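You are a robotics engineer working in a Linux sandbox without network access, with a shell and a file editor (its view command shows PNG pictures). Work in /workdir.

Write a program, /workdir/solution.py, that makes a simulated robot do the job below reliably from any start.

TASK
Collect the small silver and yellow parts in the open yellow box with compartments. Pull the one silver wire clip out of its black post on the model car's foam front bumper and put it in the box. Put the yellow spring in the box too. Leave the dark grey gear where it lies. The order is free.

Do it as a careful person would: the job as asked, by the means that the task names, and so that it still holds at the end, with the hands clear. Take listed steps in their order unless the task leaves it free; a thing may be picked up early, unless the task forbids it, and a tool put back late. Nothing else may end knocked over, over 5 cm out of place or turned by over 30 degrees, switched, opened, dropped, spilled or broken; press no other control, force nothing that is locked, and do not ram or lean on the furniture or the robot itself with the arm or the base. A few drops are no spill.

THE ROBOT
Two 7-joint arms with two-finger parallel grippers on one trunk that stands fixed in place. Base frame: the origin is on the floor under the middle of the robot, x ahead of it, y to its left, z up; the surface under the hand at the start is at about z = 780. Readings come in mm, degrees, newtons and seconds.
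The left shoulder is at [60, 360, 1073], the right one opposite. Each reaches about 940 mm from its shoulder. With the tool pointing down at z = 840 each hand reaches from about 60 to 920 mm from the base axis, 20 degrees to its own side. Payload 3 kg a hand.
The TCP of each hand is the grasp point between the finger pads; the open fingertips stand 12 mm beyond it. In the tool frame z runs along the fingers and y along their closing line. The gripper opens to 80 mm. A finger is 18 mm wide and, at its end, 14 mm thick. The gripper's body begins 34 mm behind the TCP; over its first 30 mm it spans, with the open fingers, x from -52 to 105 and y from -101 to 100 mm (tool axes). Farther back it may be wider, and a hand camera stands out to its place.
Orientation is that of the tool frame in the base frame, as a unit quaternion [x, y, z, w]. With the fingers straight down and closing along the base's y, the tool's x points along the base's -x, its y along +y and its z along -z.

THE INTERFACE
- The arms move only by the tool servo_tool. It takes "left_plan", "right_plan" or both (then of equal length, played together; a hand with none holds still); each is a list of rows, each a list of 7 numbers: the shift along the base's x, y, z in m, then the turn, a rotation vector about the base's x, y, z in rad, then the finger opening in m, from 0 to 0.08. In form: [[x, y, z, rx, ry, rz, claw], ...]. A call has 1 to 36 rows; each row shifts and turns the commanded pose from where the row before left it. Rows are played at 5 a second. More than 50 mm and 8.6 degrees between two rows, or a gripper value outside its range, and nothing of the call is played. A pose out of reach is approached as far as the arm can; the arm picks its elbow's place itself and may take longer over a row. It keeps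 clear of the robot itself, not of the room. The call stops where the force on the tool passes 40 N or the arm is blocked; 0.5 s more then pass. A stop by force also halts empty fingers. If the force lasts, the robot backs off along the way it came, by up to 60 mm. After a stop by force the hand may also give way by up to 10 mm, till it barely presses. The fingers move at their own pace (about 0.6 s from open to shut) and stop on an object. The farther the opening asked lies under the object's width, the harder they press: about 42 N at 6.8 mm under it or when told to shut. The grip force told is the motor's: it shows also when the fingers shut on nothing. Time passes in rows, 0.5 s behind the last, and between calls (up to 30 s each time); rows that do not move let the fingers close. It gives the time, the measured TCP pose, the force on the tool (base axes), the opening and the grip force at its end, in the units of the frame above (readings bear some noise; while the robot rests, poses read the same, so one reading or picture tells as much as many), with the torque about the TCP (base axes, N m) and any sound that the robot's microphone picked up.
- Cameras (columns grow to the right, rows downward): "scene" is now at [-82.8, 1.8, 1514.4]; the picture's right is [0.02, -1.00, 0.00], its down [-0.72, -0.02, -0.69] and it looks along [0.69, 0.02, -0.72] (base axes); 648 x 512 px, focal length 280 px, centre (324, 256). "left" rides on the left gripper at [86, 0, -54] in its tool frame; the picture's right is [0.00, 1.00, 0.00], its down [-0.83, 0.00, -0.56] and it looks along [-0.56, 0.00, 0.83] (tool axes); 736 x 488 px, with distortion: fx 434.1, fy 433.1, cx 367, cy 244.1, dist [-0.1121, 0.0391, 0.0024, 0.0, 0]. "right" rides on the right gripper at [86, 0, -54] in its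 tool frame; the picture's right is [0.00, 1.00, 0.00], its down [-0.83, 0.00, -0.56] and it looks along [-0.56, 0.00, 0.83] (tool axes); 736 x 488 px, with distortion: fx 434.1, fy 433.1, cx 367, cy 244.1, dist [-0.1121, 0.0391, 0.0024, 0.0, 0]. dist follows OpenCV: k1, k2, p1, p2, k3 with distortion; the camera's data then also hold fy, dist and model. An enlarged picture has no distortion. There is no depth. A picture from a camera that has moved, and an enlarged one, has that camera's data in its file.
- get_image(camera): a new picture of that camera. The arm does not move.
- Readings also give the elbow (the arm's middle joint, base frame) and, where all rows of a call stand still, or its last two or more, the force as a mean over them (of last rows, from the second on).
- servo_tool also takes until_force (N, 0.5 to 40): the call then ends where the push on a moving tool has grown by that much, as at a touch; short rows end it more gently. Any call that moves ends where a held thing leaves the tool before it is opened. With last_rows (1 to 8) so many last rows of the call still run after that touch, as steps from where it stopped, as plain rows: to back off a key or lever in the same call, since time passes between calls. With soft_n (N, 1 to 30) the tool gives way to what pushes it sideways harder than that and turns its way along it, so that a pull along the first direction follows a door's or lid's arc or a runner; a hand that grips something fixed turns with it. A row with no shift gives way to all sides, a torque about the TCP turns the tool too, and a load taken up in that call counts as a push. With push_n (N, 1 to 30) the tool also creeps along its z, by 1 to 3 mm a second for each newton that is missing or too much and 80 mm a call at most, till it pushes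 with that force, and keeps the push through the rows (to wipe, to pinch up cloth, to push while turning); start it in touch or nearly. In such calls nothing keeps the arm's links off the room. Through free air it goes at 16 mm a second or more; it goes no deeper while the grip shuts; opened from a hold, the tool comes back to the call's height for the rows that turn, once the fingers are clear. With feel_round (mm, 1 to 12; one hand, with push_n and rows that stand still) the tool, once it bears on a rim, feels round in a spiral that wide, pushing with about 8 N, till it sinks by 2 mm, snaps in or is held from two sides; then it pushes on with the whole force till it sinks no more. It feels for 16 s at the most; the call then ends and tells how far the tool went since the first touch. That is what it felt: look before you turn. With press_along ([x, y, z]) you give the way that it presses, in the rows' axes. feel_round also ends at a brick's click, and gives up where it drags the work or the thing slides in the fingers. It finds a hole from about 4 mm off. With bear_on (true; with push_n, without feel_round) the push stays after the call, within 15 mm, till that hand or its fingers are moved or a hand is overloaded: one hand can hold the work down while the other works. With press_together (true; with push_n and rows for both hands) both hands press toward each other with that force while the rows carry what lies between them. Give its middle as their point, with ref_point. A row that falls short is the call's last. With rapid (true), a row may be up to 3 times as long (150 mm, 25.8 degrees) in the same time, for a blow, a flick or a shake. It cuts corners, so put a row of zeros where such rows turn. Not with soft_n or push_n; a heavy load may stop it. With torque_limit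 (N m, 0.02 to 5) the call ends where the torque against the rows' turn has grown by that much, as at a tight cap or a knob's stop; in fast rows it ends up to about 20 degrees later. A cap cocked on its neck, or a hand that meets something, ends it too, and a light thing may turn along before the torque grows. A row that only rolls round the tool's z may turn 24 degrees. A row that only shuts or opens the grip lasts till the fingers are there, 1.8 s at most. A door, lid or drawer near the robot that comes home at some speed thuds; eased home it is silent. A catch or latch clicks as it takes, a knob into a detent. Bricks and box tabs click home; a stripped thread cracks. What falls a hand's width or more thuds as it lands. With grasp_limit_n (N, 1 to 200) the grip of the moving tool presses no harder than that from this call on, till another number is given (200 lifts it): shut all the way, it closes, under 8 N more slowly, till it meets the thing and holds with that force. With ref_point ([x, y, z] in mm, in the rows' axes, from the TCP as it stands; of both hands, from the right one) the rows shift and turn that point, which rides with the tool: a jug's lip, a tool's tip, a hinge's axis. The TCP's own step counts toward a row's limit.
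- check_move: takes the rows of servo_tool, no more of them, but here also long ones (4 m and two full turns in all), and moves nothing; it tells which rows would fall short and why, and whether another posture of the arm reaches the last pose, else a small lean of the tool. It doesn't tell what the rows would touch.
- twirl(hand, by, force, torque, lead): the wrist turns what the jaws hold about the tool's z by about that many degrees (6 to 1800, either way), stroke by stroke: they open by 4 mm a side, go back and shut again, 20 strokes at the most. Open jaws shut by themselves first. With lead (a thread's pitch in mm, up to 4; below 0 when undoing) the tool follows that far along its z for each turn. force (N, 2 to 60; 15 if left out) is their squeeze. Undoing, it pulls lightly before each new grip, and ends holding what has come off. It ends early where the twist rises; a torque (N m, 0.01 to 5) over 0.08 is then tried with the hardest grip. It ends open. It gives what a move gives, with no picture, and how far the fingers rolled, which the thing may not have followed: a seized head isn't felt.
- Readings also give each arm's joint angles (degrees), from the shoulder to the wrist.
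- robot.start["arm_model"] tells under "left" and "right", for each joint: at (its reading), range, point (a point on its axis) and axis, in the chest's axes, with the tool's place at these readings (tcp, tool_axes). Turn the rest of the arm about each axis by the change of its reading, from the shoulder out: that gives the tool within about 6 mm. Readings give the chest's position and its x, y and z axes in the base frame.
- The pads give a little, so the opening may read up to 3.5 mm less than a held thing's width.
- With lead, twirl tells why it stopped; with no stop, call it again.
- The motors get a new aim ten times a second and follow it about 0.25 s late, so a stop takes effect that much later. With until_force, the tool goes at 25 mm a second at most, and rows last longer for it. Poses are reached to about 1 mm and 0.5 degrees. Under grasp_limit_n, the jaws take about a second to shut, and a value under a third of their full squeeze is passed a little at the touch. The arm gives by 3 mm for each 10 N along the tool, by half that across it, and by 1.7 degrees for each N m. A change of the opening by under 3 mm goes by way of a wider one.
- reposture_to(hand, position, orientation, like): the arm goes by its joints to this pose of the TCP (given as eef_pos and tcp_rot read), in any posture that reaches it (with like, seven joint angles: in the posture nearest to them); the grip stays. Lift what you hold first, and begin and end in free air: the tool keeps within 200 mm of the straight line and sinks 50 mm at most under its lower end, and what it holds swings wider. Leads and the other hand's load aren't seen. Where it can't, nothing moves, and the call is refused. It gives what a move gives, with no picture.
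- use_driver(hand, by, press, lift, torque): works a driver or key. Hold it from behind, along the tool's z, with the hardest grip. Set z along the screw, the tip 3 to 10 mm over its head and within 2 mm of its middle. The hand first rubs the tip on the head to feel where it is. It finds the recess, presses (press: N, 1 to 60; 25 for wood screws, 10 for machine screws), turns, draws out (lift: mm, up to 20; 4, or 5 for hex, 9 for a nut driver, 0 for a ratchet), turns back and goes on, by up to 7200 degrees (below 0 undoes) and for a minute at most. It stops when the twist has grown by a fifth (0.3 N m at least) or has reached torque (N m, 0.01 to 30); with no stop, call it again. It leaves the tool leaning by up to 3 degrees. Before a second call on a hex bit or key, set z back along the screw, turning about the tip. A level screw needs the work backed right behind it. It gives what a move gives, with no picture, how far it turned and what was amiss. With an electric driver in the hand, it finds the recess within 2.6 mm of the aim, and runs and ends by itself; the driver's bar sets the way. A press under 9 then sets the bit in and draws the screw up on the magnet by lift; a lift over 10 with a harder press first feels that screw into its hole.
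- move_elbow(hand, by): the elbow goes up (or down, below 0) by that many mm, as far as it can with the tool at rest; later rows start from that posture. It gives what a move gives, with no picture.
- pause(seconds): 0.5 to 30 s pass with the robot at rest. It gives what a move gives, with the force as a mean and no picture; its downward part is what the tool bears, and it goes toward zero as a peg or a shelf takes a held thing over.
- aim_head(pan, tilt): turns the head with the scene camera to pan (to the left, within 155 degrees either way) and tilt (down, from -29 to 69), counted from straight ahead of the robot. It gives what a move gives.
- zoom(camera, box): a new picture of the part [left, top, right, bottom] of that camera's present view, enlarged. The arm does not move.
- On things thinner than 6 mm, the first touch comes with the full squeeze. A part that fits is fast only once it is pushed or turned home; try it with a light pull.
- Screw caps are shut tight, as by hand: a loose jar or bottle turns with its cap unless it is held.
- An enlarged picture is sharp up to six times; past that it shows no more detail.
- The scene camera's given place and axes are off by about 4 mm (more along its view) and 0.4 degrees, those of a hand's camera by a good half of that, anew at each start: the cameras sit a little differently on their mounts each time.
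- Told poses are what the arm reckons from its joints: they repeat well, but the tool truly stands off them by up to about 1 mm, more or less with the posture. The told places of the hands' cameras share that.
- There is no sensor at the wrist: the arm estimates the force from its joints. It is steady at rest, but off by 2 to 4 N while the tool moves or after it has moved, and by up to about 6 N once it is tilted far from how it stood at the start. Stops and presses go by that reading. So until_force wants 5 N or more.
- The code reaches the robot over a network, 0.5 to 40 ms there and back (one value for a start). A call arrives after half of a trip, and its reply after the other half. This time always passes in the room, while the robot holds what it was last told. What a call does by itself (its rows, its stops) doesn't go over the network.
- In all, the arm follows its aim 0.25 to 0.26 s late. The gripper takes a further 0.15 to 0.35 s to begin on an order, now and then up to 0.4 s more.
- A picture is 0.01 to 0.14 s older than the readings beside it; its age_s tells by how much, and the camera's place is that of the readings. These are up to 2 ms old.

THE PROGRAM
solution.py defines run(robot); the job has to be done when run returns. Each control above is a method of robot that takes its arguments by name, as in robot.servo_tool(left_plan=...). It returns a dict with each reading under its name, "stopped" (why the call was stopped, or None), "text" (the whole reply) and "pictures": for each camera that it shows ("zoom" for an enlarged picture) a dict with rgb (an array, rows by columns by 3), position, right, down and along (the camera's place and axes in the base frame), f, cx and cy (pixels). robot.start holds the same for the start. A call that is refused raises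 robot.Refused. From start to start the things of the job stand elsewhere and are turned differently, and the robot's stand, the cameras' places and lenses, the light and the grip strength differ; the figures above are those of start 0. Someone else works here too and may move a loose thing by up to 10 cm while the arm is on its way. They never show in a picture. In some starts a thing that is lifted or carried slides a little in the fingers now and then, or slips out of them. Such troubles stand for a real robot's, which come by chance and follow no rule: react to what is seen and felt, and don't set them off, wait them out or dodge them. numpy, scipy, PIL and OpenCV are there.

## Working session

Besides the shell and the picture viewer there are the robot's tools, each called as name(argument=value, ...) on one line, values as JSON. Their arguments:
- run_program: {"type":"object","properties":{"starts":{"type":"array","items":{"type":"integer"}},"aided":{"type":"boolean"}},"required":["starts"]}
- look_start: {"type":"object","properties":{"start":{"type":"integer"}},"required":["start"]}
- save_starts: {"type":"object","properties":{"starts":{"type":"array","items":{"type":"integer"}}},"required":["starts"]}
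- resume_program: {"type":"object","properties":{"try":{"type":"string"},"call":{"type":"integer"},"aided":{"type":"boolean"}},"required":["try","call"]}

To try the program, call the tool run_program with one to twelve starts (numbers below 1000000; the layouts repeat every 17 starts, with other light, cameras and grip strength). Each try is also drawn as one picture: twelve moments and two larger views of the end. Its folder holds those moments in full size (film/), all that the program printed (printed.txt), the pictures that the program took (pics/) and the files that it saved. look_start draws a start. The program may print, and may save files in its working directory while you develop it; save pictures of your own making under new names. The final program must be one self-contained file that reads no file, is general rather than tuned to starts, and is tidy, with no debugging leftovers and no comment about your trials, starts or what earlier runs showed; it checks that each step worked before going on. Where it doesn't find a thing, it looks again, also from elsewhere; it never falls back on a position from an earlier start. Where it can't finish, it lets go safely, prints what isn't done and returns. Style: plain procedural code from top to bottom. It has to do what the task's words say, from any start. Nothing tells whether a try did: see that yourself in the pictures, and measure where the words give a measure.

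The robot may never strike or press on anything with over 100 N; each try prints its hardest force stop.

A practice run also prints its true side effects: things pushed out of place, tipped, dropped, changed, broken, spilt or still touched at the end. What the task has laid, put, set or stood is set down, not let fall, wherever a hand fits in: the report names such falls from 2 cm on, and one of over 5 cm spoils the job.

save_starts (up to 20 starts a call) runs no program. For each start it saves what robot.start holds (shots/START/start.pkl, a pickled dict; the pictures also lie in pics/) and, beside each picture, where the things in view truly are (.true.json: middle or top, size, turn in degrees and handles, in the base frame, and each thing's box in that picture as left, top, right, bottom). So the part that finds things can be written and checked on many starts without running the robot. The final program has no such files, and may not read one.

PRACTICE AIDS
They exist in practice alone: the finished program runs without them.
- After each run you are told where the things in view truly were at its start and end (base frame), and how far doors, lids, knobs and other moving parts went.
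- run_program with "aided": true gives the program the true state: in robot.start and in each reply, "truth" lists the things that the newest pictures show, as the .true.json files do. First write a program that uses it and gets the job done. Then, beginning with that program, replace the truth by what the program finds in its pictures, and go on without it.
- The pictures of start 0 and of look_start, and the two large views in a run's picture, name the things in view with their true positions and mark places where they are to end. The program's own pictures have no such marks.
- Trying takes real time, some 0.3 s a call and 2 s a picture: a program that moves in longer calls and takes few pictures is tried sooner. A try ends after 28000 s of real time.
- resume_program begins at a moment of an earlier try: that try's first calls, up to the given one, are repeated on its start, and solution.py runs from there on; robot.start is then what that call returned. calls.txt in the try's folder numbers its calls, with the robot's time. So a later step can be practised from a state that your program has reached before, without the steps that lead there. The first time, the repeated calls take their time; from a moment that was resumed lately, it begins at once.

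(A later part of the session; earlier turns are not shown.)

run_program(starts=[65,66,67,68,69,70,71,72,73,74,75,76], aided=false)

```text
start 65: the program ran to its end; ended at 188 s after 157 calls; force stops 0; side effects: none; picture: runs/063_start65/film.png
truly, at the start (base frame, mm): front left body pad middle [790.0, 187.0, 922.0], turned to -0.0 degrees (shut -12.0, open 12.0); body clip middle [786.0, 187.0, 912.0], turned -90.0 degrees; parts tray middle [499.0, 105.0, 795.0], turned -84.0 degrees; shock spring middle [520.0, -110.0, 802.0], turned -90.0 degrees; rear left body pad middle [750.0, -284.0, 955.0], turned to -0.0 degrees (shut -12.0, open 12.0); rear left wheel nut middle [700.0, -226.0, 880.0], turned -90.0 degrees; rear left wheel hub middle [712.0, -226.0, 880.0], turned to 0.0 degrees (shut 0.0, open 360.0); rear left wheel middle [722.0, -226.0, 880.0], turned -90.0 degrees; rear left tyre warmer middle [721.0, -226.0, 879.0], turned -90.0 degrees; socket screw middle [526.0, 167.0, 786.0], turned 27.0 degrees; socket screw middle [467.0, 129.0, 786.0], turned -18.0 degrees; pinion gear middle [460.0, -210.0, 787.0], turned -90.0 degrees; black battery plug middle [788.0, -54.0, 888.0], turned -90.0 degrees; left battery strap middle [803.0, -115.0, 881.0], turned to -0.0 degrees (shut 0.0, open 100.0); front left wheel nut middle [700.0, 104.0, 880.0], turned -90.0 degrees; socket screw middle [551.0, 117.0, 786.0], turned 98.0 degrees
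truly, at the end (base frame, mm): front left body pad middle [790.0, 187.0, 922.0], turned to 0.6 degrees (shut -12.0, open 12.0); body clip middle [478.0, 62.0, 788.0], turned -91.0 degrees; parts tray middle [499.0, 105.0, 795.0], turned -84.0 degrees; shock spring middle [517.0, 114.0, 806.0], turned -24.0 degrees; hex driver middle [697.0, -534.0, 792.0], turned 4.0 degrees; hex driver middle [700.0, -502.0, 792.0], turned 1.0 degrees; wheel wrench middle [660.0, -610.0, 793.0], turned -6.0 degrees; microfibre cloth middle [461.0, 829.0, 783.0], its own corners [[284.0, 987.0, 783.0], [305.0, 664.0, 784.0], [628.0, 678.0, 783.0], [607.0, 1000.0, 785.0]], 100% lying open; hex driver middle [703.0, -470.0, 792.0], turned -2.0 degrees; sponge middle [710.0, 510.0, 796.0]
truly, parts that move: front left body pad turns from -12 (shut) to 12 (open) degrees: -0 at the start, -0 to 0.6 on the way, 0.6 at the end; rear left body pad turns from -12 (shut) to 12 (open) degrees: -0 at the start, -0 to -0 on the way, -0 at the end; rear left wheel hub turns from 0 (shut) to 360 (open) degrees: 0 at the start, 0 to 0 on the way, 0 at the end; left battery strap turns from 0 (shut) to 100 (open) degrees: -0 at the start, -0 to -0 on the way, -0 at the end; motor fan rotor turns from 0 (shut) to 360 (open) degrees: 0 at the start, 0 to 0 on the way, 0 at the end; front left wheel hub turns from 0 (shut) to 360 (open) degrees: -0 at the start, -0 to -0 on the way, -0 at the end; front left steering knuckle turns from -18 (shut) to 18 (open) degrees: 0 at the start, 0 to 0 on the way, 0 at the end; middle body pad turns from -4 (shut) to 44 (open) degrees: -0 at the start, -0 to -0 on the way, -0 at the end

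start 66: the program ran to its end; ended at 304 s after 236 calls; force stops 0; side effects: none; picture: runs/063_start66/film.png
truly, at the start (base frame, mm): front left body pad middle [790.0, 137.0, 922.0], turned to -0.0 degrees (shut -12.0, open 12.0); body clip middle [786.0, 137.0, 912.0], turned -90.0 degrees; parts tray middle [389.0, 187.0, 795.0], turned -39.0 degrees; shock spring middle [520.0, -160.0, 802.0], turned -90.0 degrees; rear left wheel nut middle [700.0, -276.0, 880.0], turned -90.0 degrees; front left wheel nut middle [700.0, 54.0, 880.0], turned -90.0 degrees; pinion gear middle [460.0, -260.0, 787.0], turned -90.0 degrees; rear left wheel hub middle [711.0, -276.0, 880.0], turned to 0.0 degrees (shut 0.0, open 360.0); rear left wheel middle [722.0, -276.0, 880.0], turned -90.0 degrees; front left wheel hub middle [712.0, 54.0, 880.0], turned to -0.0 degrees (shut 0.0, open 360.0); rear left tyre warmer middle [721.0, -276.0, 879.0], turned -90.0 degrees; front left wheel middle [722.0, 54.0, 880.0], turned -90.0 degrees; front left tyre warmer middle [722.0, 54.0, 879.0], turned -90.0 degrees; black battery plug middle [788.0, -104.0, 888.0], turned -90.0 degrees; front left steering knuckle middle [732.0, 54.0, 882.0], turned to 0.0 degrees (shut -18.0, open 18.0); motor fan rotor middle [779.0, -50.0, 876.0], turned to 0.0 degrees (shut 0.0, open 360.0)
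truly, at the end (base frame, mm): front left body pad middle [790.0, 137.0, 922.0], turned to 0.4 degrees (shut -12.0, open 12.0); body clip middle [397.0, 130.0, 788.0], turned -174.0 degrees; parts tray middle [389.0, 187.0, 795.0], turned -39.0 degrees; shock spring middle [396.0, 205.0, 806.0], turned -84.0 degrees; microfibre cloth middle [461.0, 779.0, 783.0], its own corners [[284.0, 937.0, 783.0], [305.0, 614.0, 784.0], [628.0, 628.0, 783.0], [607.0, 950.0, 785.0]], 100% lying open; hex driver middle [697.0, -584.0, 792.0], turned 4.0 degrees; hex driver middle [700.0, -552.0, 792.0], turned 1.0 degrees; hex driver middle [703.0, -520.0, 792.0], turned -2.0 degrees; wheel wrench middle [660.0, -660.0, 793.0], turned -6.0 degrees; pinion gear middle [460.0, -260.0, 787.0], turned -90.0 degrees; socket screw middle [364.0, 249.0, 786.0], turned 72.0 degrees; socket screw middle [417.0, 233.0, 786.0], turned 143.0 degrees; sponge middle [710.0, 460.0, 796.0]
truly, parts that move: front left body pad turns from -12 (shut) to 12 (open) degrees: -0 at the start, -0 to 0.4 on the way, 0.4 at the end; rear left wheel hub turns from 0 (shut) to 360 (open) degrees: 0 at the start, 0 to 0 on the way, 0 at the end; front left wheel hub turns from 0 (shut) to 360 (open) degrees: -0 at the start, -0 to -0 on the way, -0 at the end; front left steering knuckle turns from -18 (shut) to 18 (open) degrees: 0 at the start, 0 to 0 on the way, 0 at the end; motor fan rotor turns from 0 (shut) to 360 (open) degrees: 0 at the start, 0 to 0 on the way, 0 at the end; middle body pad turns from -4 (shut) to 44 (open) degrees: -0 at the start, -0 to -0 on the way, -0 at the end; car power button slides from 0 (shut) to 2 (open) mm: -0 at the start, -0 to -0 on the way, -0 at the end; front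 right steering knuckle turns from -18 (shut) to 18 (open) degrees: -0 at the start, -0 to -0 on the way, -0 at the end

start 67: the program ran to its end; ended at 176 s after 136 calls; force stops 0; side effects: none; picture: runs/063_start67/film.png
truly, at the start (base frame, mm): front left body pad middle [790.0, 87.0, 922.0], turned to -0.0 degrees (shut -12.0, open 12.0); body clip middle [786.0, 87.0, 912.0], turned -90.0 degrees; parts tray middle [361.0, -12.0, 795.0], turned -80.0 degrees; shock spring middle [520.0, -210.0, 802.0], turned -90.0 degrees; rear left body pad middle [750.0, -384.0, 955.0], turned to -0.0 degrees (shut -12.0, open 12.0); rear left wheel nut middle [700.0, -326.0, 880.0], turned -90.0 degrees; rear left wheel hub middle [711.0, -326.0, 880.0], turned to 0.0 degrees (shut 0.0, open 360.0); rear left wheel middle [722.0, -326.0, 880.0], turned -90.0 degrees; rear left tyre warmer middle [721.0, -326.0, 879.0], turned -90.0 degrees; left battery strap middle [803.0, -215.0, 881.0], turned to -0.0 degrees (shut 0.0, open 100.0); black battery plug middle [788.0, -154.0, 888.0], turned -90.0 degrees; battery pack middle [803.0, -220.0, 867.0], turned -90.0 degrees; pinion gear middle [460.0, -310.0, 787.0], turned -90.0 degrees; leaf crumb middle [715.0, -296.0, 784.0], turned -112.0 degrees; dry grass stalk middle [647.0, -398.0, 784.0], turned -112.0 degrees; black battery lead middle [836.0, -131.0, 923.0]
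truly, at the end (base frame, mm): front left body pad middle [790.0, 87.0, 922.0], turned to 0.7 degrees (shut -12.0, open 12.0); body clip middle [344.0, -56.0, 788.0], turned -85.0 degrees; parts tray middle [361.0, -12.0, 795.0], turned -80.0 degrees; shock spring middle [380.0, -2.0, 806.0], turned -9.0 degrees; microfibre cloth middle [461.0, 729.0, 783.0], its own corners [[284.0, 887.0, 783.0], [305.0, 564.0, 784.0], [628.0, 578.0, 783.0], [607.0, 900.0, 785.0]], 100% lying open; pinion gear middle [460.0, -310.0, 787.0], turned -90.0 degrees; hex driver middle [703.0, -570.0, 792.0], turned -2.0 degrees; hex driver middle [700.0, -602.0, 792.0], turned 1.0 degrees; hex driver middle [697.0, -634.0, 792.0], turned 4.0 degrees; wheel wrench middle [660.0, -710.0, 793.0], turned -6.0 degrees; rear left wheel nut middle [700.0, -326.0, 880.0], turned -90.0 degrees
truly, parts that move: front left body pad turns from -12 (shut) to 12 (open) degrees: -0 at the start, -0 to 0.7 on the way, 0.7 at the end; rear left body pad turns from -12 (shut) to 12 (open) degrees: -0 at the start, -0 to -0 on the way, -0 at the end; rear left wheel hub turns from 0 (shut) to 360 (open) degrees: 0 at the start, 0 to 0 on the way, 0 at the end; left battery strap turns from 0 (shut) to 100 (open) degrees: -0 at the start, -0 to -0 on the way, -0 at the end; front left wheel hub turns from 0 (shut) to 360 (open) degrees: -0 at the start, -0 to -0 on the way, -0 at the end; front left steering knuckle turns from -18 (shut) to 18 (open) degrees: 0 at the start, 0 to 0 on the way, 0 at the end; motor fan rotor turns from 0 (shut) to 360 (open) degrees: 0 at the start, 0 to 0 on the way, -0 at the end; middle body pad turns from -4 (shut) to 44 (open) degrees: -0 at the start, -0 to -0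 on the way, -0 at the end

start 68: the program ran to its end; ended at 168 s after 138 calls; force stops 0; side effects: none; picture: runs/063_start68/film.png
truly, at the start (base frame, mm): front left body pad middle [740.0, 187.0, 922.0], turned to -0.0 degrees (shut -12.0, open 12.0); body clip middle [736.0, 187.0, 912.0], turned -90.0 degrees; parts tray middle [382.0, 7.0, 795.0], turned -89.0 degrees; shock spring middle [470.0, -110.0, 802.0], turned -90.0 degrees; rear left body pad middle [700.0, -284.0, 955.0], turned to -0.0 degrees (shut -12.0, open 12.0); rear left wheel nut middle [650.0, -226.0, 880.0], turned -90.0 degrees; rear left wheel hub middle [662.0, -226.0, 880.0], turned to 0.0 degrees (shut 0.0, open 360.0); rear left wheel middle [672.0, -226.0, 880.0], turned -90.0 degrees; rear left tyre warmer middle [671.0, -226.0, 879.0], turned -90.0 degrees; left battery strap middle [753.0, -115.0, 881.0], turned to -0.0 degrees (shut 0.0, open 100.0); black battery plug middle [738.0, -54.0, 888.0], turned -90.0 degrees; battery pack middle [753.0, -120.0, 867.0], turned -90.0 degrees; black battery lead middle [786.0, -31.0, 923.0]; motor fan rotor middle [729.0, 0.0, 876.0], turned to 0.0 degrees (shut 0.0, open 360.0); red battery lead middle [825.0, -43.0, 911.0]; right battery strap middle [833.0, -115.0, 881.0], turned to -0.0 degrees (shut 0.0, open 100.0)
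truly, at the end (base frame, mm): front left body pad middle [740.0, 187.0, 922.0], turned to 3.3 degrees (shut -12.0, open 12.0); body clip middle [358.0, -34.0, 788.0], turned -96.0 degrees; parts tray middle [382.0, 7.0, 795.0], turned -89.0 degrees; shock spring middle [402.0, 14.0, 806.0], turned -29.0 degrees; hex driver middle [647.0, -534.0, 792.0], turned 4.0 degrees; hex driver middle [650.0, -502.0, 792.0], turned 1.0 degrees; wheel wrench middle [610.0, -610.0, 793.0], turned -6.0 degrees; hex driver middle [653.0, -470.0, 792.0], turned -2.0 degrees; microfibre cloth middle [411.0, 829.0, 783.0], its own corners [[234.0, 987.0, 783.0], [255.0, 664.0, 784.0], [578.0, 678.0, 783.0], [557.0, 1000.0, 785.0]], 100% lying open; sponge middle [660.0, 510.0, 796.0]; pliers middle [661.0, -678.0, 788.0], turned 5.0 degrees
truly, parts that move: front left body pad turns from -12 (shut) to 12 (open) degrees: -0 at the start, -0 to 3.3 on the way, 3.3 at the end; rear left body pad turns from -12 (shut) to 12 (open) degrees: -0 at the start, -0 to -0 on the way, -0 at the end; rear left wheel hub turns from 0 (shut) to 360 (open) degrees: 0 at the start, 0 to 0 on the way, 0 at the end; left battery strap turns from 0 (shut) to 100 (open) degrees: -0 at the start, -0 to -0 on the way, -0 at the end; motor fan rotor turns from 0 (shut) to 360 (open) degrees: 0 at the start, 0 to 0 on the way, 0 at the end; right battery strap turns from 0 (shut) to 100 (open) degrees: -0 at the start, -0 to -0 on the way, -0 at the end; front left wheel hub turns from 0 (shut) to 360 (open) degrees: -0 at the start, -0 to -0 on the way, -0 at the end; front left steering knuckle turns from -18 (shut) to 18 (open) degrees: 0 at the start, 0 to 0 on the way, 0 at the end

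start 69: the program ran to its end; ended at 109 s after 86 calls; force stops 0; side effects: none; picture: runs/063_start69/film.png
truly, at the start (base frame, mm): front left body pad middle [840.0, 87.0, 922.0], turned to -0.0 degrees (shut -12.0, open 12.0); body clip middle [836.0, 87.0, 912.0], turned -90.0 degrees; parts tray middle [479.0, 201.0, 795.0], turned 88.0 degrees; shock spring middle [570.0, -210.0, 802.0], turned -90.0 degrees; socket screw middle [507.0, 172.0, 786.0], turned 154.0 degrees; sponge middle [760.0, 410.0, 796.0]; dusting brush middle [780.0, 290.0, 791.0], turned -4.0 degrees; rear left wheel nut middle [750.0, -326.0, 880.0], turned -90.0 degrees; pinion gear middle [510.0, -310.0, 787.0], turned -90.0 degrees; rear left wheel hub middle [761.0, -326.0, 880.0], turned to 0.0 degrees (shut 0.0, open 360.0); rear left wheel middle [772.0, -326.0, 880.0], turned -90.0 degrees; rear left tyre warmer middle [771.0, -326.0, 879.0], turned -90.0 degrees; front left wheel nut middle [750.0, 4.0, 880.0], turned -90.0 degrees; front left wheel hub middle [762.0, 4.0, 880.0], turned to -0.0 degrees (shut 0.0, open 360.0); black battery plug middle [838.0, -154.0, 888.0], turned -90.0 degrees; front left wheel middle [772.0, 4.0, 880.0], turned -90.0 degrees
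truly, at the end (base frame, mm): body clip middle [527.0, 243.0, 788.0], turned 146.0 degrees; parts tray middle [479.0, 201.0, 795.0], turned 88.0 degrees; shock spring middle [459.0, 195.0, 806.0], turned -33.0 degrees; microfibre cloth middle [511.0, 729.0, 783.0], its own corners [[334.0, 887.0, 783.0], [355.0, 564.0, 784.0], [678.0, 578.0, 783.0], [657.0, 900.0, 785.0]], 100% lying open; pinion gear middle [510.0, -310.0, 787.0], turned -90.0 degrees; socket screw middle [431.0, 252.0, 786.0], turned 92.0 degrees; socket screw middle [489.0, 257.0, 786.0], turned 103.0 degrees; hex driver middle [750.0, -602.0, 792.0], turned 1.0 degrees; hex driver middle [753.0, -570.0, 792.0], turned -2.0 degrees; hex driver middle [747.0, -634.0, 792.0], turned 4.0 degrees
truly, parts that move: front left body pad turns from -12 (shut) to 12 (open) degrees: -0 at the start, -2.8 to -0 on the way, -2.8 at the end; rear left wheel hub turns from 0 (shut) to 360 (open) degrees: 0 at the start, 0 to 0 on the way, 0 at the end; front left wheel hub turns from 0 (shut) to 360 (open) degrees: -0 at the start, -0 to -0 on the way, -0 at the end; motor fan rotor turns from 0 (shut) to 360 (open) degrees: 0 at the start, 0 to 0 on the way, 0 at the end; front left steering knuckle turns from -18 (shut) to 18 (open) degrees: 0 at the start, 0 to 0 on the way, 0 at the end; middle body pad turns from -4 (shut) to 44 (open) degrees: -0 at the start, -0 to -0 on the way, -0 at the end; car power button slides from 0 (shut) to 2 (open) mm: -0 at the start, -0 to -0 on the way, -0 at the end; front right body pad turns from -12 (shut) to 12 (open) degrees: -0 at the start, -0 to -0 on the way, -0 at the end

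start 70: the program ran to its end; ended at 245 s after 192 calls; force stops 0; side effects: none; picture: runs/063_start70/film.png
truly, at the start (base frame, mm): front left body pad middle [790.0, 137.0, 922.0], turned to -0.0 degrees (shut -12.0, open 12.0); body clip middle [786.0, 137.0, 912.0], turned -90.0 degrees; parts tray middle [407.0, 228.0, 795.0], turned -42.0 degrees; shock spring middle [520.0, -160.0, 802.0], turned -90.0 degrees; rear left wheel nut middle [700.0, -276.0, 880.0], turned -90.0 degrees; rear left wheel hub middle [711.0, -276.0, 880.0], turned to 0.0 degrees (shut 0.0, open 360.0); rear left wheel middle [722.0, -276.0, 880.0], turned -90.0 degrees; rear left body pad middle [750.0, -334.0, 955.0], turned to -0.0 degrees (shut -12.0, open 12.0); socket screw middle [477.0, 232.0, 786.0], turned -37.0 degrees; rear left tyre warmer middle [721.0, -276.0, 879.0], turned -90.0 degrees; pinion gear middle [460.0, -260.0, 787.0], turned -90.0 degrees; socket screw middle [444.0, 185.0, 786.0], turned -26.0 degrees; socket screw middle [438.0, 272.0, 786.0], turned 140.0 degrees; socket screw middle [418.0, 204.0, 786.0], turned 119.0 degrees; front left wheel nut middle [700.0, 54.0, 880.0], turned -90.0 degrees; black battery plug middle [788.0, -104.0, 888.0], turned -90.0 degrees
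truly, at the end (base frame, mm): front left body pad middle [790.0, 137.0, 922.0], turned to 0.9 degrees (shut -12.0, open 12.0); body clip middle [414.0, 183.0, 785.0], turned 138.0 degrees; parts tray middle [406.0, 228.0, 795.0], turned -42.0 degrees; shock spring middle [409.0, 184.0, 797.0], turned -59.0 degrees; microfibre cloth middle [461.0, 779.0, 783.0], its own corners [[284.0, 937.0, 783.0], [305.0, 614.0, 784.0], [628.0, 628.0, 783.0], [607.0, 950.0, 785.0]], 100% lying open; socket screw middle [384.0, 292.0, 786.0], turned 69.0 degrees; hex driver middle [697.0, -584.0, 792.0], turned 4.0 degrees; hex driver middle [700.0, -552.0, 792.0], turned 1.0 degrees; hex driver middle [703.0, -520.0, 792.0], turned -2.0 degrees; socket screw middle [437.0, 272.0, 786.0], turned 140.0 degrees; wheel wrench middle [660.0, -660.0, 793.0], turned -6.0 degrees; pinion gear middle [460.0, -260.0, 787.0], turned -90.0 degrees; socket screw middle [367.0, 225.0, 786.0], turned 24.0 degrees; sponge middle [710.0, 460.0, 796.0]; socket screw middle [476.0, 232.0, 786.0], turned -37.0 degrees
truly, parts that move: front left body pad turns from -12 (shut) to 12 (open) degrees: -0 at the start, -0 to 0.9 on the way, 0.9 at the end; rear left wheel hub turns from 0 (shut) to 360 (open) degrees: 0 at the start, 0 to 0 on the way, 0 at the end; rear left body pad turns from -12 (shut) to 12 (open) degrees: -0 at the start, -0 to -0 on the way, -0 at the end; left battery strap turns from 0 (shut) to 100 (open) degrees: -0 at the start, -0 to -0 on the way, -0 at the end; motor fan rotor turns from 0 (shut) to 360 (open) degrees: 0 at the start, 0 to 0 on the way, 0 at the end; front left wheel hub turns from 0 (shut) to 360 (open) degrees: -0 at the start, -0 to -0 on the way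, -0 at the end; front left steering knuckle turns from -18 (shut) to 18 (open) degrees: 0 at the start, 0 to 0 on the way, 0 at the end; middle body pad turns from -4 (shut) to 44 (open) degrees: -0 at the start, -0 to -0 on the way, -0 at the end

start 71: the program ran to its end; ended at 122 s after 85 calls; force stops 0; side effects: none; picture: runs/063_start71/film.png
truly, at the start (base frame, mm): front left body pad middle [840.0, 137.0, 922.0], turned to -0.0 degrees (shut -12.0, open 12.0); body clip middle [836.0, 137.0, 912.0], turned -90.0 degrees; parts tray middle [416.0, -99.0, 795.0], turned -144.0 degrees; shock spring middle [570.0, -160.0, 802.0], turned -90.0 degrees; front left wheel nut middle [750.0, 54.0, 880.0], turned -90.0 degrees; front left wheel hub middle [762.0, 54.0, 880.0], turned to -0.0 degrees (shut 0.0, open 360.0); front left wheel middle [772.0, 54.0, 880.0], turned -90.0 degrees; front left tyre warmer middle [772.0, 54.0, 879.0], turned -90.0 degrees; front left steering knuckle middle [782.0, 54.0, 882.0], turned to 0.0 degrees (shut -18.0, open 18.0); rear left body pad middle [800.0, -334.0, 955.0], turned to -0.0 degrees (shut -12.0, open 12.0); rear left wheel nut middle [750.0, -276.0, 880.0], turned -90.0 degrees; rear left wheel hub middle [761.0, -276.0, 880.0], turned to 0.0 degrees (shut 0.0, open 360.0); dusting brush middle [780.0, 340.0, 791.0], turned -4.0 degrees; rear left wheel middle [772.0, -276.0, 880.0], turned -90.0 degrees; rear left tyre warmer middle [771.0, -276.0, 879.0], turned -90.0 degrees; pinion gear middle [510.0, -260.0, 787.0], turned -90.0 degrees
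truly, at the end (base frame, mm): front left body pad middle [840.0, 137.0, 922.0], turned to -0.0 degrees (shut -12.0, open 12.0); body clip middle [374.0, -95.0, 785.0], turned 126.0 degrees; parts tray middle [416.0, -99.0, 795.0], turned -144.0 degrees; shock spring middle [432.0, -112.0, 806.0], turned -84.0 degrees; microfibre cloth middle [511.0, 779.0, 783.0], its own corners [[334.0, 937.0, 783.0], [355.0, 614.0, 784.0], [678.0, 628.0, 783.0], [657.0, 950.0, 785.0]], 100% lying open; hex driver middle [747.0, -584.0, 792.0], turned 4.0 degrees; hex driver middle [750.0, -552.0, 792.0], turned 1.0 degrees; pinion gear middle [510.0, -260.0, 787.0], turned -90.0 degrees; hex driver middle [753.0, -520.0, 792.0], turned -2.0 degrees
truly, parts that move: front left body pad turns from -12 (shut) to 12 (open) degrees: -0 at the start, -0 to -0 on the way, -0 at the end; front left wheel hub turns from 0 (shut) to 360 (open) degrees: -0 at the start, -0 to -0 on the way, -0 at the end; front left steering knuckle turns from -18 (shut) to 18 (open) degrees: 0 at the start, 0 to 0 on the way, 0 at the end; rear left body pad turns from -12 (shut) to 12 (open) degrees: -0 at the start, -0 to -0 on the way, -0 at the end; rear left wheel hub turns from 0 (shut) to 360 (open) degrees: 0 at the start, 0 to 0 on the way, 0 at the end; left battery strap turns from 0 (shut) to 100 (open) degrees: -0 at the start, -0 to -0 on the way, -0 at the end; motor fan rotor turns from 0 (shut) to 360 (open) degrees: 0 at the start, 0 to 0 on the way, 0 at the end; car power button slides from 0 (shut) to 2 (open) mm: -0 at the start, -0 to -0 on the way, -0 at the end

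start 72: the program ran to its end; ended at 117 s after 85 calls; force stops 0; side effects: none; picture: runs/063_start72/film.png
truly, at the start (base frame, mm): front left body pad middle [790.0, 187.0, 922.0], turned to -0.0 degrees (shut -12.0, open 12.0); body clip middle [786.0, 187.0, 912.0], turned -90.0 degrees; parts tray middle [344.0, -124.0, 795.0], turned -2.0 degrees; shock spring middle [520.0, -110.0, 802.0], turned -90.0 degrees; rear left body pad middle [750.0, -284.0, 955.0], turned to -0.0 degrees (shut -12.0, open 12.0); rear left wheel nut middle [700.0, -226.0, 880.0], turned -90.0 degrees; rear left wheel hub middle [712.0, -226.0, 880.0], turned to 0.0 degrees (shut 0.0, open 360.0); rear left wheel middle [722.0, -226.0, 880.0], turned -90.0 degrees; rear left tyre warmer middle [721.0, -226.0, 879.0], turned -90.0 degrees; left battery strap middle [803.0, -115.0, 881.0], turned to -0.0 degrees (shut 0.0, open 100.0); black battery plug middle [788.0, -54.0, 888.0], turned -90.0 degrees; battery pack middle [803.0, -120.0, 867.0], turned -90.0 degrees; black battery lead middle [836.0, -31.0, 923.0]; motor fan rotor middle [779.0, 0.0, 876.0], turned to 0.0 degrees (shut 0.0, open 360.0); red battery lead middle [875.0, -43.0, 911.0]; right battery strap middle [883.0, -115.0, 881.0], turned to -0.0 degrees (shut 0.0, open 100.0)
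truly, at the end (base frame, mm): front left body pad middle [790.0, 187.0, 922.0], turned to 0.4 degrees (shut -12.0, open 12.0); body clip middle [389.0, -162.0, 785.0], turned 177.0 degrees; parts tray middle [344.0, -124.0, 795.0], turned -2.0 degrees; shock spring middle [337.0, -105.0, 806.0], turned -32.0 degrees; hex driver middle [697.0, -534.0, 792.0], turned 4.0 degrees; hex driver middle [700.0, -502.0, 792.0], turned 1.0 degrees; microfibre cloth middle [461.0, 829.0, 783.0], its own corners [[284.0, 987.0, 783.0], [305.0, 664.0, 784.0], [628.0, 678.0, 783.0], [607.0, 1000.0, 785.0]], 100% lying open; wheel wrench middle [660.0, -610.0, 793.0], turned -6.0 degrees; hex driver middle [703.0, -470.0, 792.0], turned -2.0 degrees; sponge middle [710.0, 510.0, 796.0]
truly, parts that move: front left body pad turns from -12 (shut) to 12 (open) degrees: -0 at the start, -0 to 0.4 on the way, 0.4 at the end; rear left body pad turns from -12 (shut) to 12 (open) degrees: -0 at the start, -0 to -0 on the way, -0 at the end; rear left wheel hub turns from 0 (shut) to 360 (open) degrees: 0 at the start, 0 to 0 on the way, 0 at the end; left battery strap turns from 0 (shut) to 100 (open) degrees: -0 at the start, -0 to -0 on the way, -0 at the end; motor fan rotor turns from 0 (shut) to 360 (open) degrees: 0 at the start, 0 to 0 on the way, 0 at the end; right battery strap turns from 0 (shut) to 100 (open) degrees: -0 at the start, -0 to -0 on the way, -0 at the end; front left wheel hub turns from 0 (shut) to 360 (open) degrees: -0 at the start, -0 to -0 on the way, -0 at the end; front left steering knuckle turns from -18 (shut) to 18 (open) degrees: 0 at the start, 0 to 0 on the way, 0 at the end

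start 73: the program ran to its end; ended at 171 s after 135 calls; force stops 0; side effects: none; picture: runs/063_start73/film.png
truly, at the start (base frame, mm): front left body pad middle [790.0, 137.0, 922.0], turned to -0.0 degrees (shut -12.0, open 12.0); body clip middle [786.0, 137.0, 912.0], turned -90.0 degrees; parts tray middle [342.0, -79.0, 795.0], turned -154.0 degrees; shock spring middle [520.0, -160.0, 802.0], turned -90.0 degrees; rear left wheel nut middle [700.0, -276.0, 880.0], turned -90.0 degrees; rear left wheel hub middle [712.0, -276.0, 880.0], turned to 0.0 degrees (shut 0.0, open 360.0); rear left wheel middle [722.0, -276.0, 880.0], turned -90.0 degrees; rear left body pad middle [750.0, -334.0, 955.0], turned to -0.0 degrees (shut -12.0, open 12.0); rear left tyre warmer middle [722.0, -276.0, 879.0], turned -90.0 degrees; black battery plug middle [789.0, -104.0, 888.0], turned -90.0 degrees; left battery strap middle [804.0, -165.0, 881.0], turned to -0.0 degrees (shut 0.0, open 100.0); battery pack middle [804.0, -170.0, 867.0], turned -90.0 degrees; motor fan rotor middle [779.0, -50.0, 876.0], turned to 0.0 degrees (shut 0.0, open 360.0); black battery lead middle [836.0, -81.0, 923.0]; front left wheel nut middle [700.0, 54.0, 880.0], turned -90.0 degrees; front left wheel hub middle [712.0, 54.0, 880.0], turned to -0.0 degrees (shut 0.0, open 360.0)
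truly, at the end (base frame, mm): front left body pad middle [790.0, 137.0, 922.0], turned to -1.5 degrees (shut -12.0, open 12.0); body clip middle [295.0, -71.0, 788.0], turned -163.0 degrees; parts tray middle [342.0, -79.0, 795.0], turned -154.0 degrees; shock spring middle [358.0, -99.0, 806.0], turned -4.0 degrees; microfibre cloth middle [461.0, 779.0, 783.0], its own corners [[284.0, 937.0, 783.0], [305.0, 614.0, 784.0], [627.0, 628.0, 783.0], [607.0, 950.0, 785.0]], 100% lying open; hex driver middle [697.0, -584.0, 792.0], turned 4.0 degrees; hex driver middle [700.0, -552.0, 792.0], turned 1.0 degrees; hex driver middle [703.0, -520.0, 792.0], turned -2.0 degrees; wheel wrench middle [660.0, -660.0, 793.0], turned -6.0 degrees; pinion gear middle [460.0, -260.0, 787.0], turned -90.0 degrees; sponge middle [710.0, 460.0, 796.0]
truly, parts that move: front left body pad turns from -12 (shut) to 12 (open) degrees: -0 at the start, -1.8 to -0 on the way, -1.5 at the end; rear left wheel hub turns from 0 (shut) to 360 (open) degrees: 0 at the start, 0 to 0 on the way, 0 at the end; rear left body pad turns from -12 (shut) to 12 (open) degrees: -0 at the start, -0 to -0 on the way, -0 at the end; left battery strap turns from 0 (shut) to 100 (open) degrees: -0 at the start, -0 to -0 on the way, -0 at the end; motor fan rotor turns from 0 (shut) to 360 (open) degrees: 0 at the start, 0 to 0 on the way, 0 at the end; front left wheel hub turns from 0 (shut) to 360 (open) degrees: -0 at the start, -0 to -0 on the way, -0 at the end; front left steering knuckle turns from -18 (shut) to 18 (open) degrees: 0 at the start, 0 to 0 on the way, 0 at the end; front right body pad turns from -12 (shut) to 12 (open) degrees: -0 at the start, -0 to -0 on the way, -0 at the end

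start 74: the program ran to its end; ended at 115 s after 85 calls; force stops 0; side effects: none; picture: runs/063_start74/film.png
truly, at the start (base frame, mm): front left body pad middle [790.0, 87.0, 922.0], turned to -0.0 degrees (shut -12.0, open 12.0); body clip middle [786.0, 87.0, 912.0], turned -90.0 degrees; parts tray middle [343.0, -147.0, 795.0], turned 38.0 degrees; shock spring middle [520.0, -210.0, 802.0], turned -90.0 degrees; rear left body pad middle [750.0, -384.0, 955.0], turned to -0.0 degrees (shut -12.0, open 12.0); rear left wheel nut middle [700.0, -326.0, 880.0], turned -90.0 degrees; rear left wheel hub middle [712.0, -326.0, 880.0], turned to 0.0 degrees (shut 0.0, open 360.0); rear left wheel middle [722.0, -326.0, 880.0], turned -90.0 degrees; rear left tyre warmer middle [722.0, -326.0, 879.0], turned -90.0 degrees; front left wheel nut middle [700.0, 4.0, 880.0], turned -90.0 degrees; pinion gear middle [460.0, -310.0, 787.0], turned -90.0 degrees; front left wheel hub middle [712.0, 4.0, 880.0], turned to -0.0 degrees (shut 0.0, open 360.0); dusting brush middle [730.0, 290.0, 791.0], turned -4.0 degrees; front left wheel middle [722.0, 4.0, 880.0], turned -90.0 degrees; front left tyre warmer middle [722.0, 4.0, 879.0], turned -90.0 degrees; front left steering knuckle middle [732.0, 4.0, 882.0], turned to 0.0 degrees (shut -18.0, open 18.0)
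truly, at the end (base frame, mm): front left body pad middle [790.0, 87.0, 922.0], turned to -1.4 degrees (shut -12.0, open 12.0); body clip middle [404.0, -147.0, 785.0], turned -137.0 degrees; parts tray middle [343.0, -147.0, 795.0], turned 38.0 degrees; shock spring middle [326.0, -134.0, 806.0], turned -82.0 degrees; microfibre cloth middle [461.0, 729.0, 783.0], its own corners [[284.0, 887.0, 783.0], [305.0, 564.0, 784.0], [627.0, 578.0, 783.0], [607.0, 900.0, 785.0]], 100% lying open; pinion gear middle [460.0, -310.0, 787.0], turned -90.0 degrees; hex driver middle [703.0, -570.0, 792.0], turned -2.0 degrees; hex driver middle [700.0, -602.0, 792.0], turned 1.0 degrees; hex driver middle [697.0, -634.0, 792.0], turned 4.0 degrees; wheel wrench middle [660.0, -710.0, 793.0], turned -6.0 degrees; rear left wheel nut middle [700.0, -326.0, 880.0], turned -90.0 degrees
truly, parts that move: front left body pad turns from -12 (shut) to 12 (open) degrees: -0 at the start, -1.4 to -0 on the way, -1.4 at the end; rear left body pad turns from -12 (shut) to 12 (open) degrees: -0 at the start, -0 to -0 on the way, -0 at the end; rear left wheel hub turns from 0 (shut) to 360 (open) degrees: 0 at the start, 0 to 0 on the way, 0 at the end; front left wheel hub turns from 0 (shut) to 360 (open) degrees: -0 at the start, -0 to -0 on the way, -0 at the end; front left steering knuckle turns from -18 (shut) to 18 (open) degrees: 0 at the start, 0 to 0 on the way, 0 at the end; left battery strap turns from 0 (shut) to 100 (open) degrees: -0 at the start, -0 to -0 on the way, -0 at the end; motor fan rotor turns from 0 (shut) to 360 (open) degrees: 0 at the start, 0 to 0 on the way, -0 at the end; front right steering knuckle turns from -18 (shut) to 18 (open) degrees: -0 at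 the start, -0 to -0 on the way, -0 at the end

start 75: the program ran to its end; ended at 151 s after 114 calls; force stops 0; side effects: none; picture: runs/063_start75/film.png
truly, at the start (base frame, mm): front left body pad middle [790.0, 137.0, 922.0], turned to -0.0 degrees (shut -12.0, open 12.0); body clip middle [786.0, 137.0, 912.0], turned -90.0 degrees; parts tray middle [471.0, 72.0, 795.0], turned -14.0 degrees; shock spring middle [520.0, -160.0, 802.0], turned -90.0 degrees; rear left body pad middle [750.0, -334.0, 955.0], turned to -0.0 degrees (shut -12.0, open 12.0); rear left wheel nut middle [700.0, -276.0, 880.0], turned -90.0 degrees; rear left wheel hub middle [711.0, -276.0, 880.0], turned to 0.0 degrees (shut 0.0, open 360.0); rear left wheel middle [722.0, -276.0, 880.0], turned -90.0 degrees; rear left tyre warmer middle [721.0, -276.0, 879.0], turned -90.0 degrees; left battery strap middle [803.0, -165.0, 881.0], turned to -0.0 degrees (shut 0.0, open 100.0); black battery plug middle [788.0, -104.0, 888.0], turned -90.0 degrees; battery pack middle [803.0, -170.0, 867.0], turned -90.0 degrees; black battery lead middle [836.0, -81.0, 923.0]; motor fan rotor middle [779.0, -50.0, 876.0], turned to 0.0 degrees (shut 0.0, open 360.0); red battery lead middle [875.0, -93.0, 911.0]; right battery strap middle [883.0, -165.0, 881.0], turned to -0.0 degrees (shut 0.0, open 100.0)
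truly, at the end (base frame, mm): front left body pad middle [790.0, 137.0, 922.0], turned to -0.4 degrees (shut -12.0, open 12.0); body clip middle [508.0, 24.0, 785.0], turned 168.0 degrees; parts tray middle [471.0, 72.0, 795.0], turned -14.0 degrees; shock spring middle [470.0, 91.0, 806.0], turned -44.0 degrees; microfibre cloth middle [461.0, 779.0, 783.0], its own corners [[284.0, 937.0, 783.0], [305.0, 614.0, 784.0], [628.0, 628.0, 783.0], [607.0, 950.0, 785.0]], 100% lying open; hex driver middle [697.0, -584.0, 792.0], turned 4.0 degrees; hex driver middle [700.0, -552.0, 792.0], turned 1.0 degrees; hex driver middle [703.0, -520.0, 792.0], turned -2.0 degrees; wheel wrench middle [660.0, -660.0, 793.0], turned -6.0 degrees; pinion gear middle [460.0, -260.0, 787.0], turned -90.0 degrees; sponge middle [710.0, 460.0, 796.0]
truly, parts that move: front left body pad turns from -12 (shut) to 12 (open) degrees: -0 at the start, -0.4 to -0 on the way, -0.4 at the end; rear left body pad turns from -12 (shut) to 12 (open) degrees: -0 at the start, -0 to -0 on the way, -0 at the end; rear left wheel hub turns from 0 (shut) to 360 (open) degrees: 0 at the start, 0 to 0 on the way, 0 at the end; left battery strap turns from 0 (shut) to 100 (open) degrees: -0 at the start, -0 to -0 on the way, -0 at the end; motor fan rotor turns from 0 (shut) to 360 (open) degrees: 0 at the start, 0 to 0 on the way, 0 at the end; right battery strap turns from 0 (shut) to 100 (open) degrees: -0 at the start, -0 to -0 on the way, -0 at the end; front left wheel hub turns from 0 (shut) to 360 (open) degrees: -0 at the start, -0 to -0 on the way, -0 at the end; front left steering knuckle turns from -18 (shut) to 18 (open) degrees: 0 at the start, 0 to 0 on the way, 0 at the end

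start 76: the program ran to its end; ended at 167 s after 140 calls; force stops 0; side effects: none; picture: runs/063_start76/film.png
truly, at the start (base frame, mm): front left body pad middle [790.0, 137.0, 922.0], turned to -0.0 degrees (shut -12.0, open 12.0); body clip middle [786.0, 137.0, 912.0], turned -90.0 degrees; parts tray middle [351.0, 63.0, 795.0], turned -159.0 degrees; shock spring middle [520.0, -160.0, 802.0], turned -90.0 degrees; rear left body pad middle [750.0, -334.0, 955.0], turned to -0.0 degrees (shut -12.0, open 12.0); rear left wheel nut middle [700.0, -276.0, 880.0], turned -90.0 degrees; rear left wheel hub middle [711.0, -276.0, 880.0], turned to 0.0 degrees (shut 0.0, open 360.0); rear left wheel middle [722.0, -276.0, 880.0], turned -90.0 degrees; rear left tyre warmer middle [721.0, -276.0, 879.0], turned -90.0 degrees; left battery strap middle [803.0, -165.0, 881.0], turned to -0.0 degrees (shut 0.0, open 100.0); black battery plug middle [788.0, -104.0, 888.0], turned -90.0 degrees; battery pack middle [803.0, -170.0, 867.0], turned -90.0 degrees; black battery lead middle [836.0, -81.0, 923.0]; motor fan rotor middle [779.0, -50.0, 876.0], turned to 0.0 degrees (shut 0.0, open 360.0); leaf crumb middle [715.0, -246.0, 784.0], turned -112.0 degrees; dry grass stalk middle [647.0, -348.0, 784.0], turned -112.0 degrees
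truly, at the end (base frame, mm): front left body pad middle [790.0, 137.0, 922.0], turned to -0.8 degrees (shut -12.0, open 12.0); body clip middle [303.0, 76.0, 785.0], turned 17.0 degrees; parts tray middle [351.0, 63.0, 795.0], turned -159.0 degrees; shock spring middle [365.0, 46.0, 806.0], turned -8.0 degrees; microfibre cloth middle [461.0, 779.0, 783.0], its own corners [[284.0, 937.0, 783.0], [305.0, 614.0, 784.0], [628.0, 628.0, 783.0], [607.0, 950.0, 785.0]], 100% lying open; hex driver middle [697.0, -584.0, 792.0], turned 4.0 degrees; hex driver middle [700.0, -552.0, 792.0], turned 1.0 degrees; hex driver middle [703.0, -520.0, 792.0], turned -2.0 degrees; wheel wrench middle [660.0, -660.0, 793.0], turned -6.0 degrees; pinion gear middle [460.0, -260.0, 787.0], turned -90.0 degrees; sponge middle [710.0, 460.0, 796.0]
truly, parts that move: front left body pad turns from -12 (shut) to 12 (open) degrees: -0 at the start, -1.4 to -0 on the way, -0.8 at the end; rear left body pad turns from -12 (shut) to 12 (open) degrees: -0 at the start, -0 to -0 on the way, -0 at the end; rear left wheel hub turns from 0 (shut) to 360 (open) degrees: 0 at the start, 0 to 0 on the way, 0 at the end; left battery strap turns from 0 (shut) to 100 (open) degrees: -0 at the start, -0 to -0 on the way, -0 at the end; motor fan rotor turns from 0 (shut) to 360 (open) degrees: 0 at the start, 0 to 0 on the way, -0 at the end; front left wheel hub turns from 0 (shut) to 360 (open) degrees: -0 at the start, -0 to -0 on the way, -0 at the end; front left steering knuckle turns from -18 (shut) to 18 (open) degrees: 0 at the start, 0 to 0 on the way, 0 at the end; middle body pad turns from -4 (shut) to 44 (open) degrees: -0 at the start, -0 to -0 on the way, -0 at the end
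```

```bash
cd /workdir && python3 - <<'E'
import numpy as np
D={65:((499,105,-84),(478,62,788),(517,114,806)),66:((389,187,-39),(397,130,788),(396,205,806)),67:((361,-12,-80),(344,-56,788),(380,-2,806)),68:((382,7,-89),(358,-34,788),(402,14,806)),69:((479,201,88),(527,243,788),(459,195,806)),70:((406,228,-42),(414,183,785),(409,184,797)),71:((416,-99,-144),(374,-95,785),(432,-112,806)),72:((344,-124,-2),(389,-162,785),(337,-105,806)),73:((342,-79,-154),(295,-71,788),(358,-99,806)),74:((343,-147,38),(404,-147,785),(326,-134,806)),75:((471,72,-14),(508,24,785),(470,91,806)),76:((351,63,-159),(303,76,785),(365,46,806))}
for s,(b,c,p) in D.items():
    a=np.radians(b[2]);R=np.array([[np.cos(a),np.sin(a)],[-np.sin(a),np.cos(a)]])
    print(s,'clip',np.round(R@(np.array(c[:2])-b[:2])),c[2],'spring',np.round(R@(np.array(p[:2])-b[:2])),p[2])
E
for s in 65 66 67 68 69 70 71 72 73 74 75 76; do echo "== $s: printed: $(cat runs/063_start$s/printed.txt | head -3)"; done; ls runs/063_start70; head -30 runs/063_start70/calls.txt; cat f.sh
```

```text
65 clip [ 41. -25.] 788 spring [-7. 19.] 806
66 clip [ 42. -39.] 788 spring [-6. 18.] 806
67 clip [ 40. -24.] 788 spring [-7. 20.] 806
68 clip [ 41. -25.] 788 spring [-7. 20.] 806
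69 clip [ 44. -47.] 788 spring [-7. 20.] 806
70 clip [ 36. -28.] 785 spring [ 32. -31.] 797
71 clip [ 32. -28.] 785 spring [-5. 20.] 806
72 clip [ 46. -36.] 785 spring [-8. 19.] 806
73 clip [ 39. -28.] 788 spring [-6. 25.] 806
74 clip [ 48. -38.] 785 spring [-5. 21.] 806
75 clip [ 48. -38.] 785 spring [-6. 18.] 806
76 clip [ 40. -29.] 785 spring [-7. 21.] 806
== 65: printed: 
== 66: printed: 
== 67: printed: 
== 68: printed: 
== 69: printed: 
== 70: printed: 
== 71: printed: 
== 72: printed: 
== 73: printed: 
== 74: printed: 
== 75: printed: 
== 76: printed: 
calls.txt
film
film.png
pics
printed.txt
solution.py
1 3.4 s servo_tool
2 7.2 s servo_tool
3 8.2 s aim_head
4 8.2 s get_image
5 8.3 s zoom
6 9.0 s zoom
7 9.1 s check_move
8 12.0 s servo_tool
9 13.0 s pause
10 13.0 s zoom
11 15.7 s servo_tool
12 16.7 s pause
13 16.7 s zoom
14 18.9 s servo_tool
15 20.6 s servo_tool
16 21.6 s pause
17 21.6 s zoom
18 23.1 s servo_tool
19 24.1 s pause
20 24.1 s zoom
21 25.2 s servo_tool
22 26.2 s pause
23 26.2 s zoom
24 28.4 s servo_tool
25 30.4 s servo_tool
26 33.1 s servo_tool
27 34.6 s servo_tool
28 36.1 s servo_tool
29 37.6 s servo_tool
30 39.1 s servo_tool
#!/bin/bash
grep -v "check left\|check right\|find_box\|look_into" $1/log.txt | sed "s/stopped in row/STOP/; s/(left hand): //; s/(right hand): //; s/; the commanded pose[^{]*//; s/the force on the tool changed by as much as was asked/touch/; s/'//g; s/  */ /g; s/\([0-9]\.[0-9]\)[0-9]\{4,\}/\1/g" | awk -v a=$2 '/^#/{n=substr($1,2)+0} n>=a' | head -${3:-30} | cut -c1-${4:-200}
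```

View /workdir/runs/063_start70/film.png

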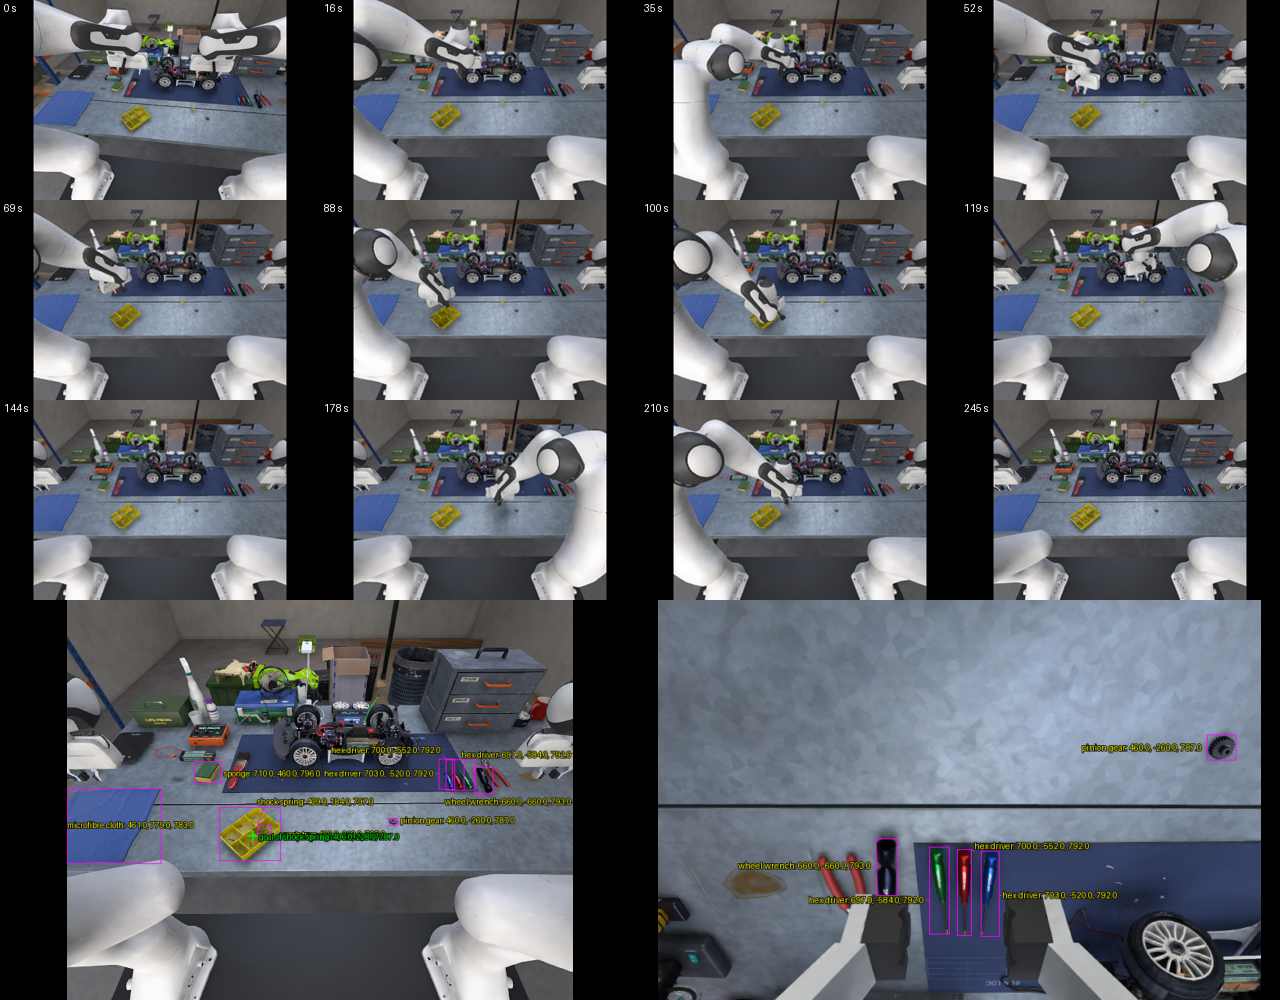

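```bash
cd /workdir && cat mont.py; for s in 65 66 67 68 70 73 75 76; do echo $s $(ls runs/063_start$s/pics/*.png | wc -l); done; ls runs/063_start70/pics | grep png | tr '\n' ' '; echo; awk '{printf "%s:%s ",$1,substr($4,1,5)}' runs/063_start70/calls.txt
```

```text
import sys,cv2,numpy as np,os
out=sys.argv[1]; cols=int(sys.argv[2]); sc=float(sys.argv[3]); fs=sys.argv[4:]
ims=[]
for f in fs:
    im=cv2.imread(f); 
    h,w=im.shape[:2]; k=min(736*sc/w,488*sc/h)
    im=cv2.resize(im,(int(w*k),int(h*k)),interpolation=cv2.INTER_AREA if k<1 else cv2.INTER_CUBIC)
    c=np.zeros((int(488*sc)+1,int(736*sc)+1,3),np.uint8); c[:im.shape[0],:im.shape[1]]=im
    lab='/'.join(f.split('/')[-3::2]) if f.count('/')>=2 else f
    cv2.putText(c,lab,(3,14),0,0.45,(0,255,255),1); ims.append(c)
while len(ims)%cols: ims.append(ims[0]*0)
cv2.imwrite(out,np.vstack([np.hstack(ims[i:i+cols]) for i in range(0,len(ims),cols)]))
65 37
66 50
67 34
68 36
70 43
73 33
75 26
76 36
000_left.png 000_right.png 000_scene.png 005_scene.png 006_zoom.png 007_zoom.png 011_zoom.png 015_zoom.png 020_zoom.png 023_zoom.png 026_zoom.png 048_zoom.png 052_zoom.png 055_zoom.png 057_zoom.png 061_zoom.png 064_zoom.png 068_zoom.png 074_zoom.png 076_zoom.png 083_zoom.png 085_zoom.png 096_zoom.png 101_zoom.png 111_zoom.png 113_zoom.png 116_zoom.png 117_zoom.png 121_zoom.png 127_zoom.png 134_zoom.png 148_zoom.png 149_zoom.png 153_zoom.png 159_zoom.png 166_zoom.png 182_zoom.png 183_zoom.png 188_zoom.png 193_zoom.png 200_zoom.png 212_zoom.png 221_zoom.png 
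1:servo 2:servo 3:aim_h 4:get_i 5:zoom 6:zoom 7:check 8:servo 9:pause 10:zoom 11:servo 12:pause 13:zoom 14:servo 15:servo 16:pause 17:zoom 18:servo 19:pause 20:zoom 21:servo 22:pause 23:zoom 24:servo 25:servo 26:servo 27:servo 28:servo 29:servo 30:servo 31:servo 32:servo 33:check 34:servo 35:servo 36:servo 37:check 38:servo 39:pause 40:zoom 41:check 42:servo 43:pause 44:zoom 45:pause 46:zoom 47:pause 48:zoom 49:check 50:servo 51:pause 52:zoom 53:pause 54:zoom 55:check 56:servo 57:pause 58:zoom 59:check 60:servo 61:servo 62:pause 63:zoom 64:pause 65:zoom 66:check 67:servo 68:servo 69:servo 70:pause 71:zoom 72:pause 73:zoom 74:check 75:servo 76:servo 77:servo 78:servo 79:servo 80:servo 81:pause 82:zoom 83:check 84:servo 85:pause 86:zoom 87:servo 88:servo 89:servo 90:servo 91:check 92:servo 93:pause 94:zoom 95:pause 96:zoom 97:servo 98:zoom 99:zoom 100:check 101:servo 102:pause 103:zoom 104:check 105:servo 106:servo 107:pause 108:zoom 109:check 110:servo 111:servo 112:servo 113:pause 114:zoom 115:check 116:servo 117:servo 118:servo 119:servo 120:servo 121:servo 122:servo 123:servo 124:servo 125:servo 126:zoom 127:zoom 128:check 129:servo 130:pause 131:zoom 132:check 133:servo 134:servo 135:pause 136:zoom 137:check 138:servo 139:servo 140:servo 141:pause 142:zoom 143:check 144:servo 145:servo 146:servo 147:servo 148:servo 149:servo 150:check 151:servo 152:servo 153:servo 154:servo 155:servo 156:zoom 157:zoom 158:check 159:servo 160:pause 161:zoom 162:check 163:servo 164:servo 165:pause 166:zoom 167:check 168:servo 169:servo 170:servo 171:pause 172:zoom 173:check 174:servo 175:servo 176:servo 177:servo 178:servo 179:servo 180:check 181:servo 182:pause 183:zoom 184:servo 185:servo 186:servo 187:servo 188:check 189:servo 190:pause 191:zoom 192:servo 
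```

```bash
cd /workdir && P=runs/063_start70/pics; python3 mont.py v/a.png 5 0.42 $P/026_zoom.png $P/048_zoom.png $P/064_zoom.png $P/076_zoom.png $P/085_zoom.png $P/111_zoom.png $P/113_zoom.png $P/117_zoom.png $P/121_zoom.png $P/127_zoom.png $P/134_zoom.png $P/149_zoom.png $P/153_zoom.png $P/159_zoom.png $P/166_zoom.png $P/183_zoom.png $P/188_zoom.png $P/200_zoom.png $P/212_zoom.png $P/221_zoom.png
```

```text
(no output)
```

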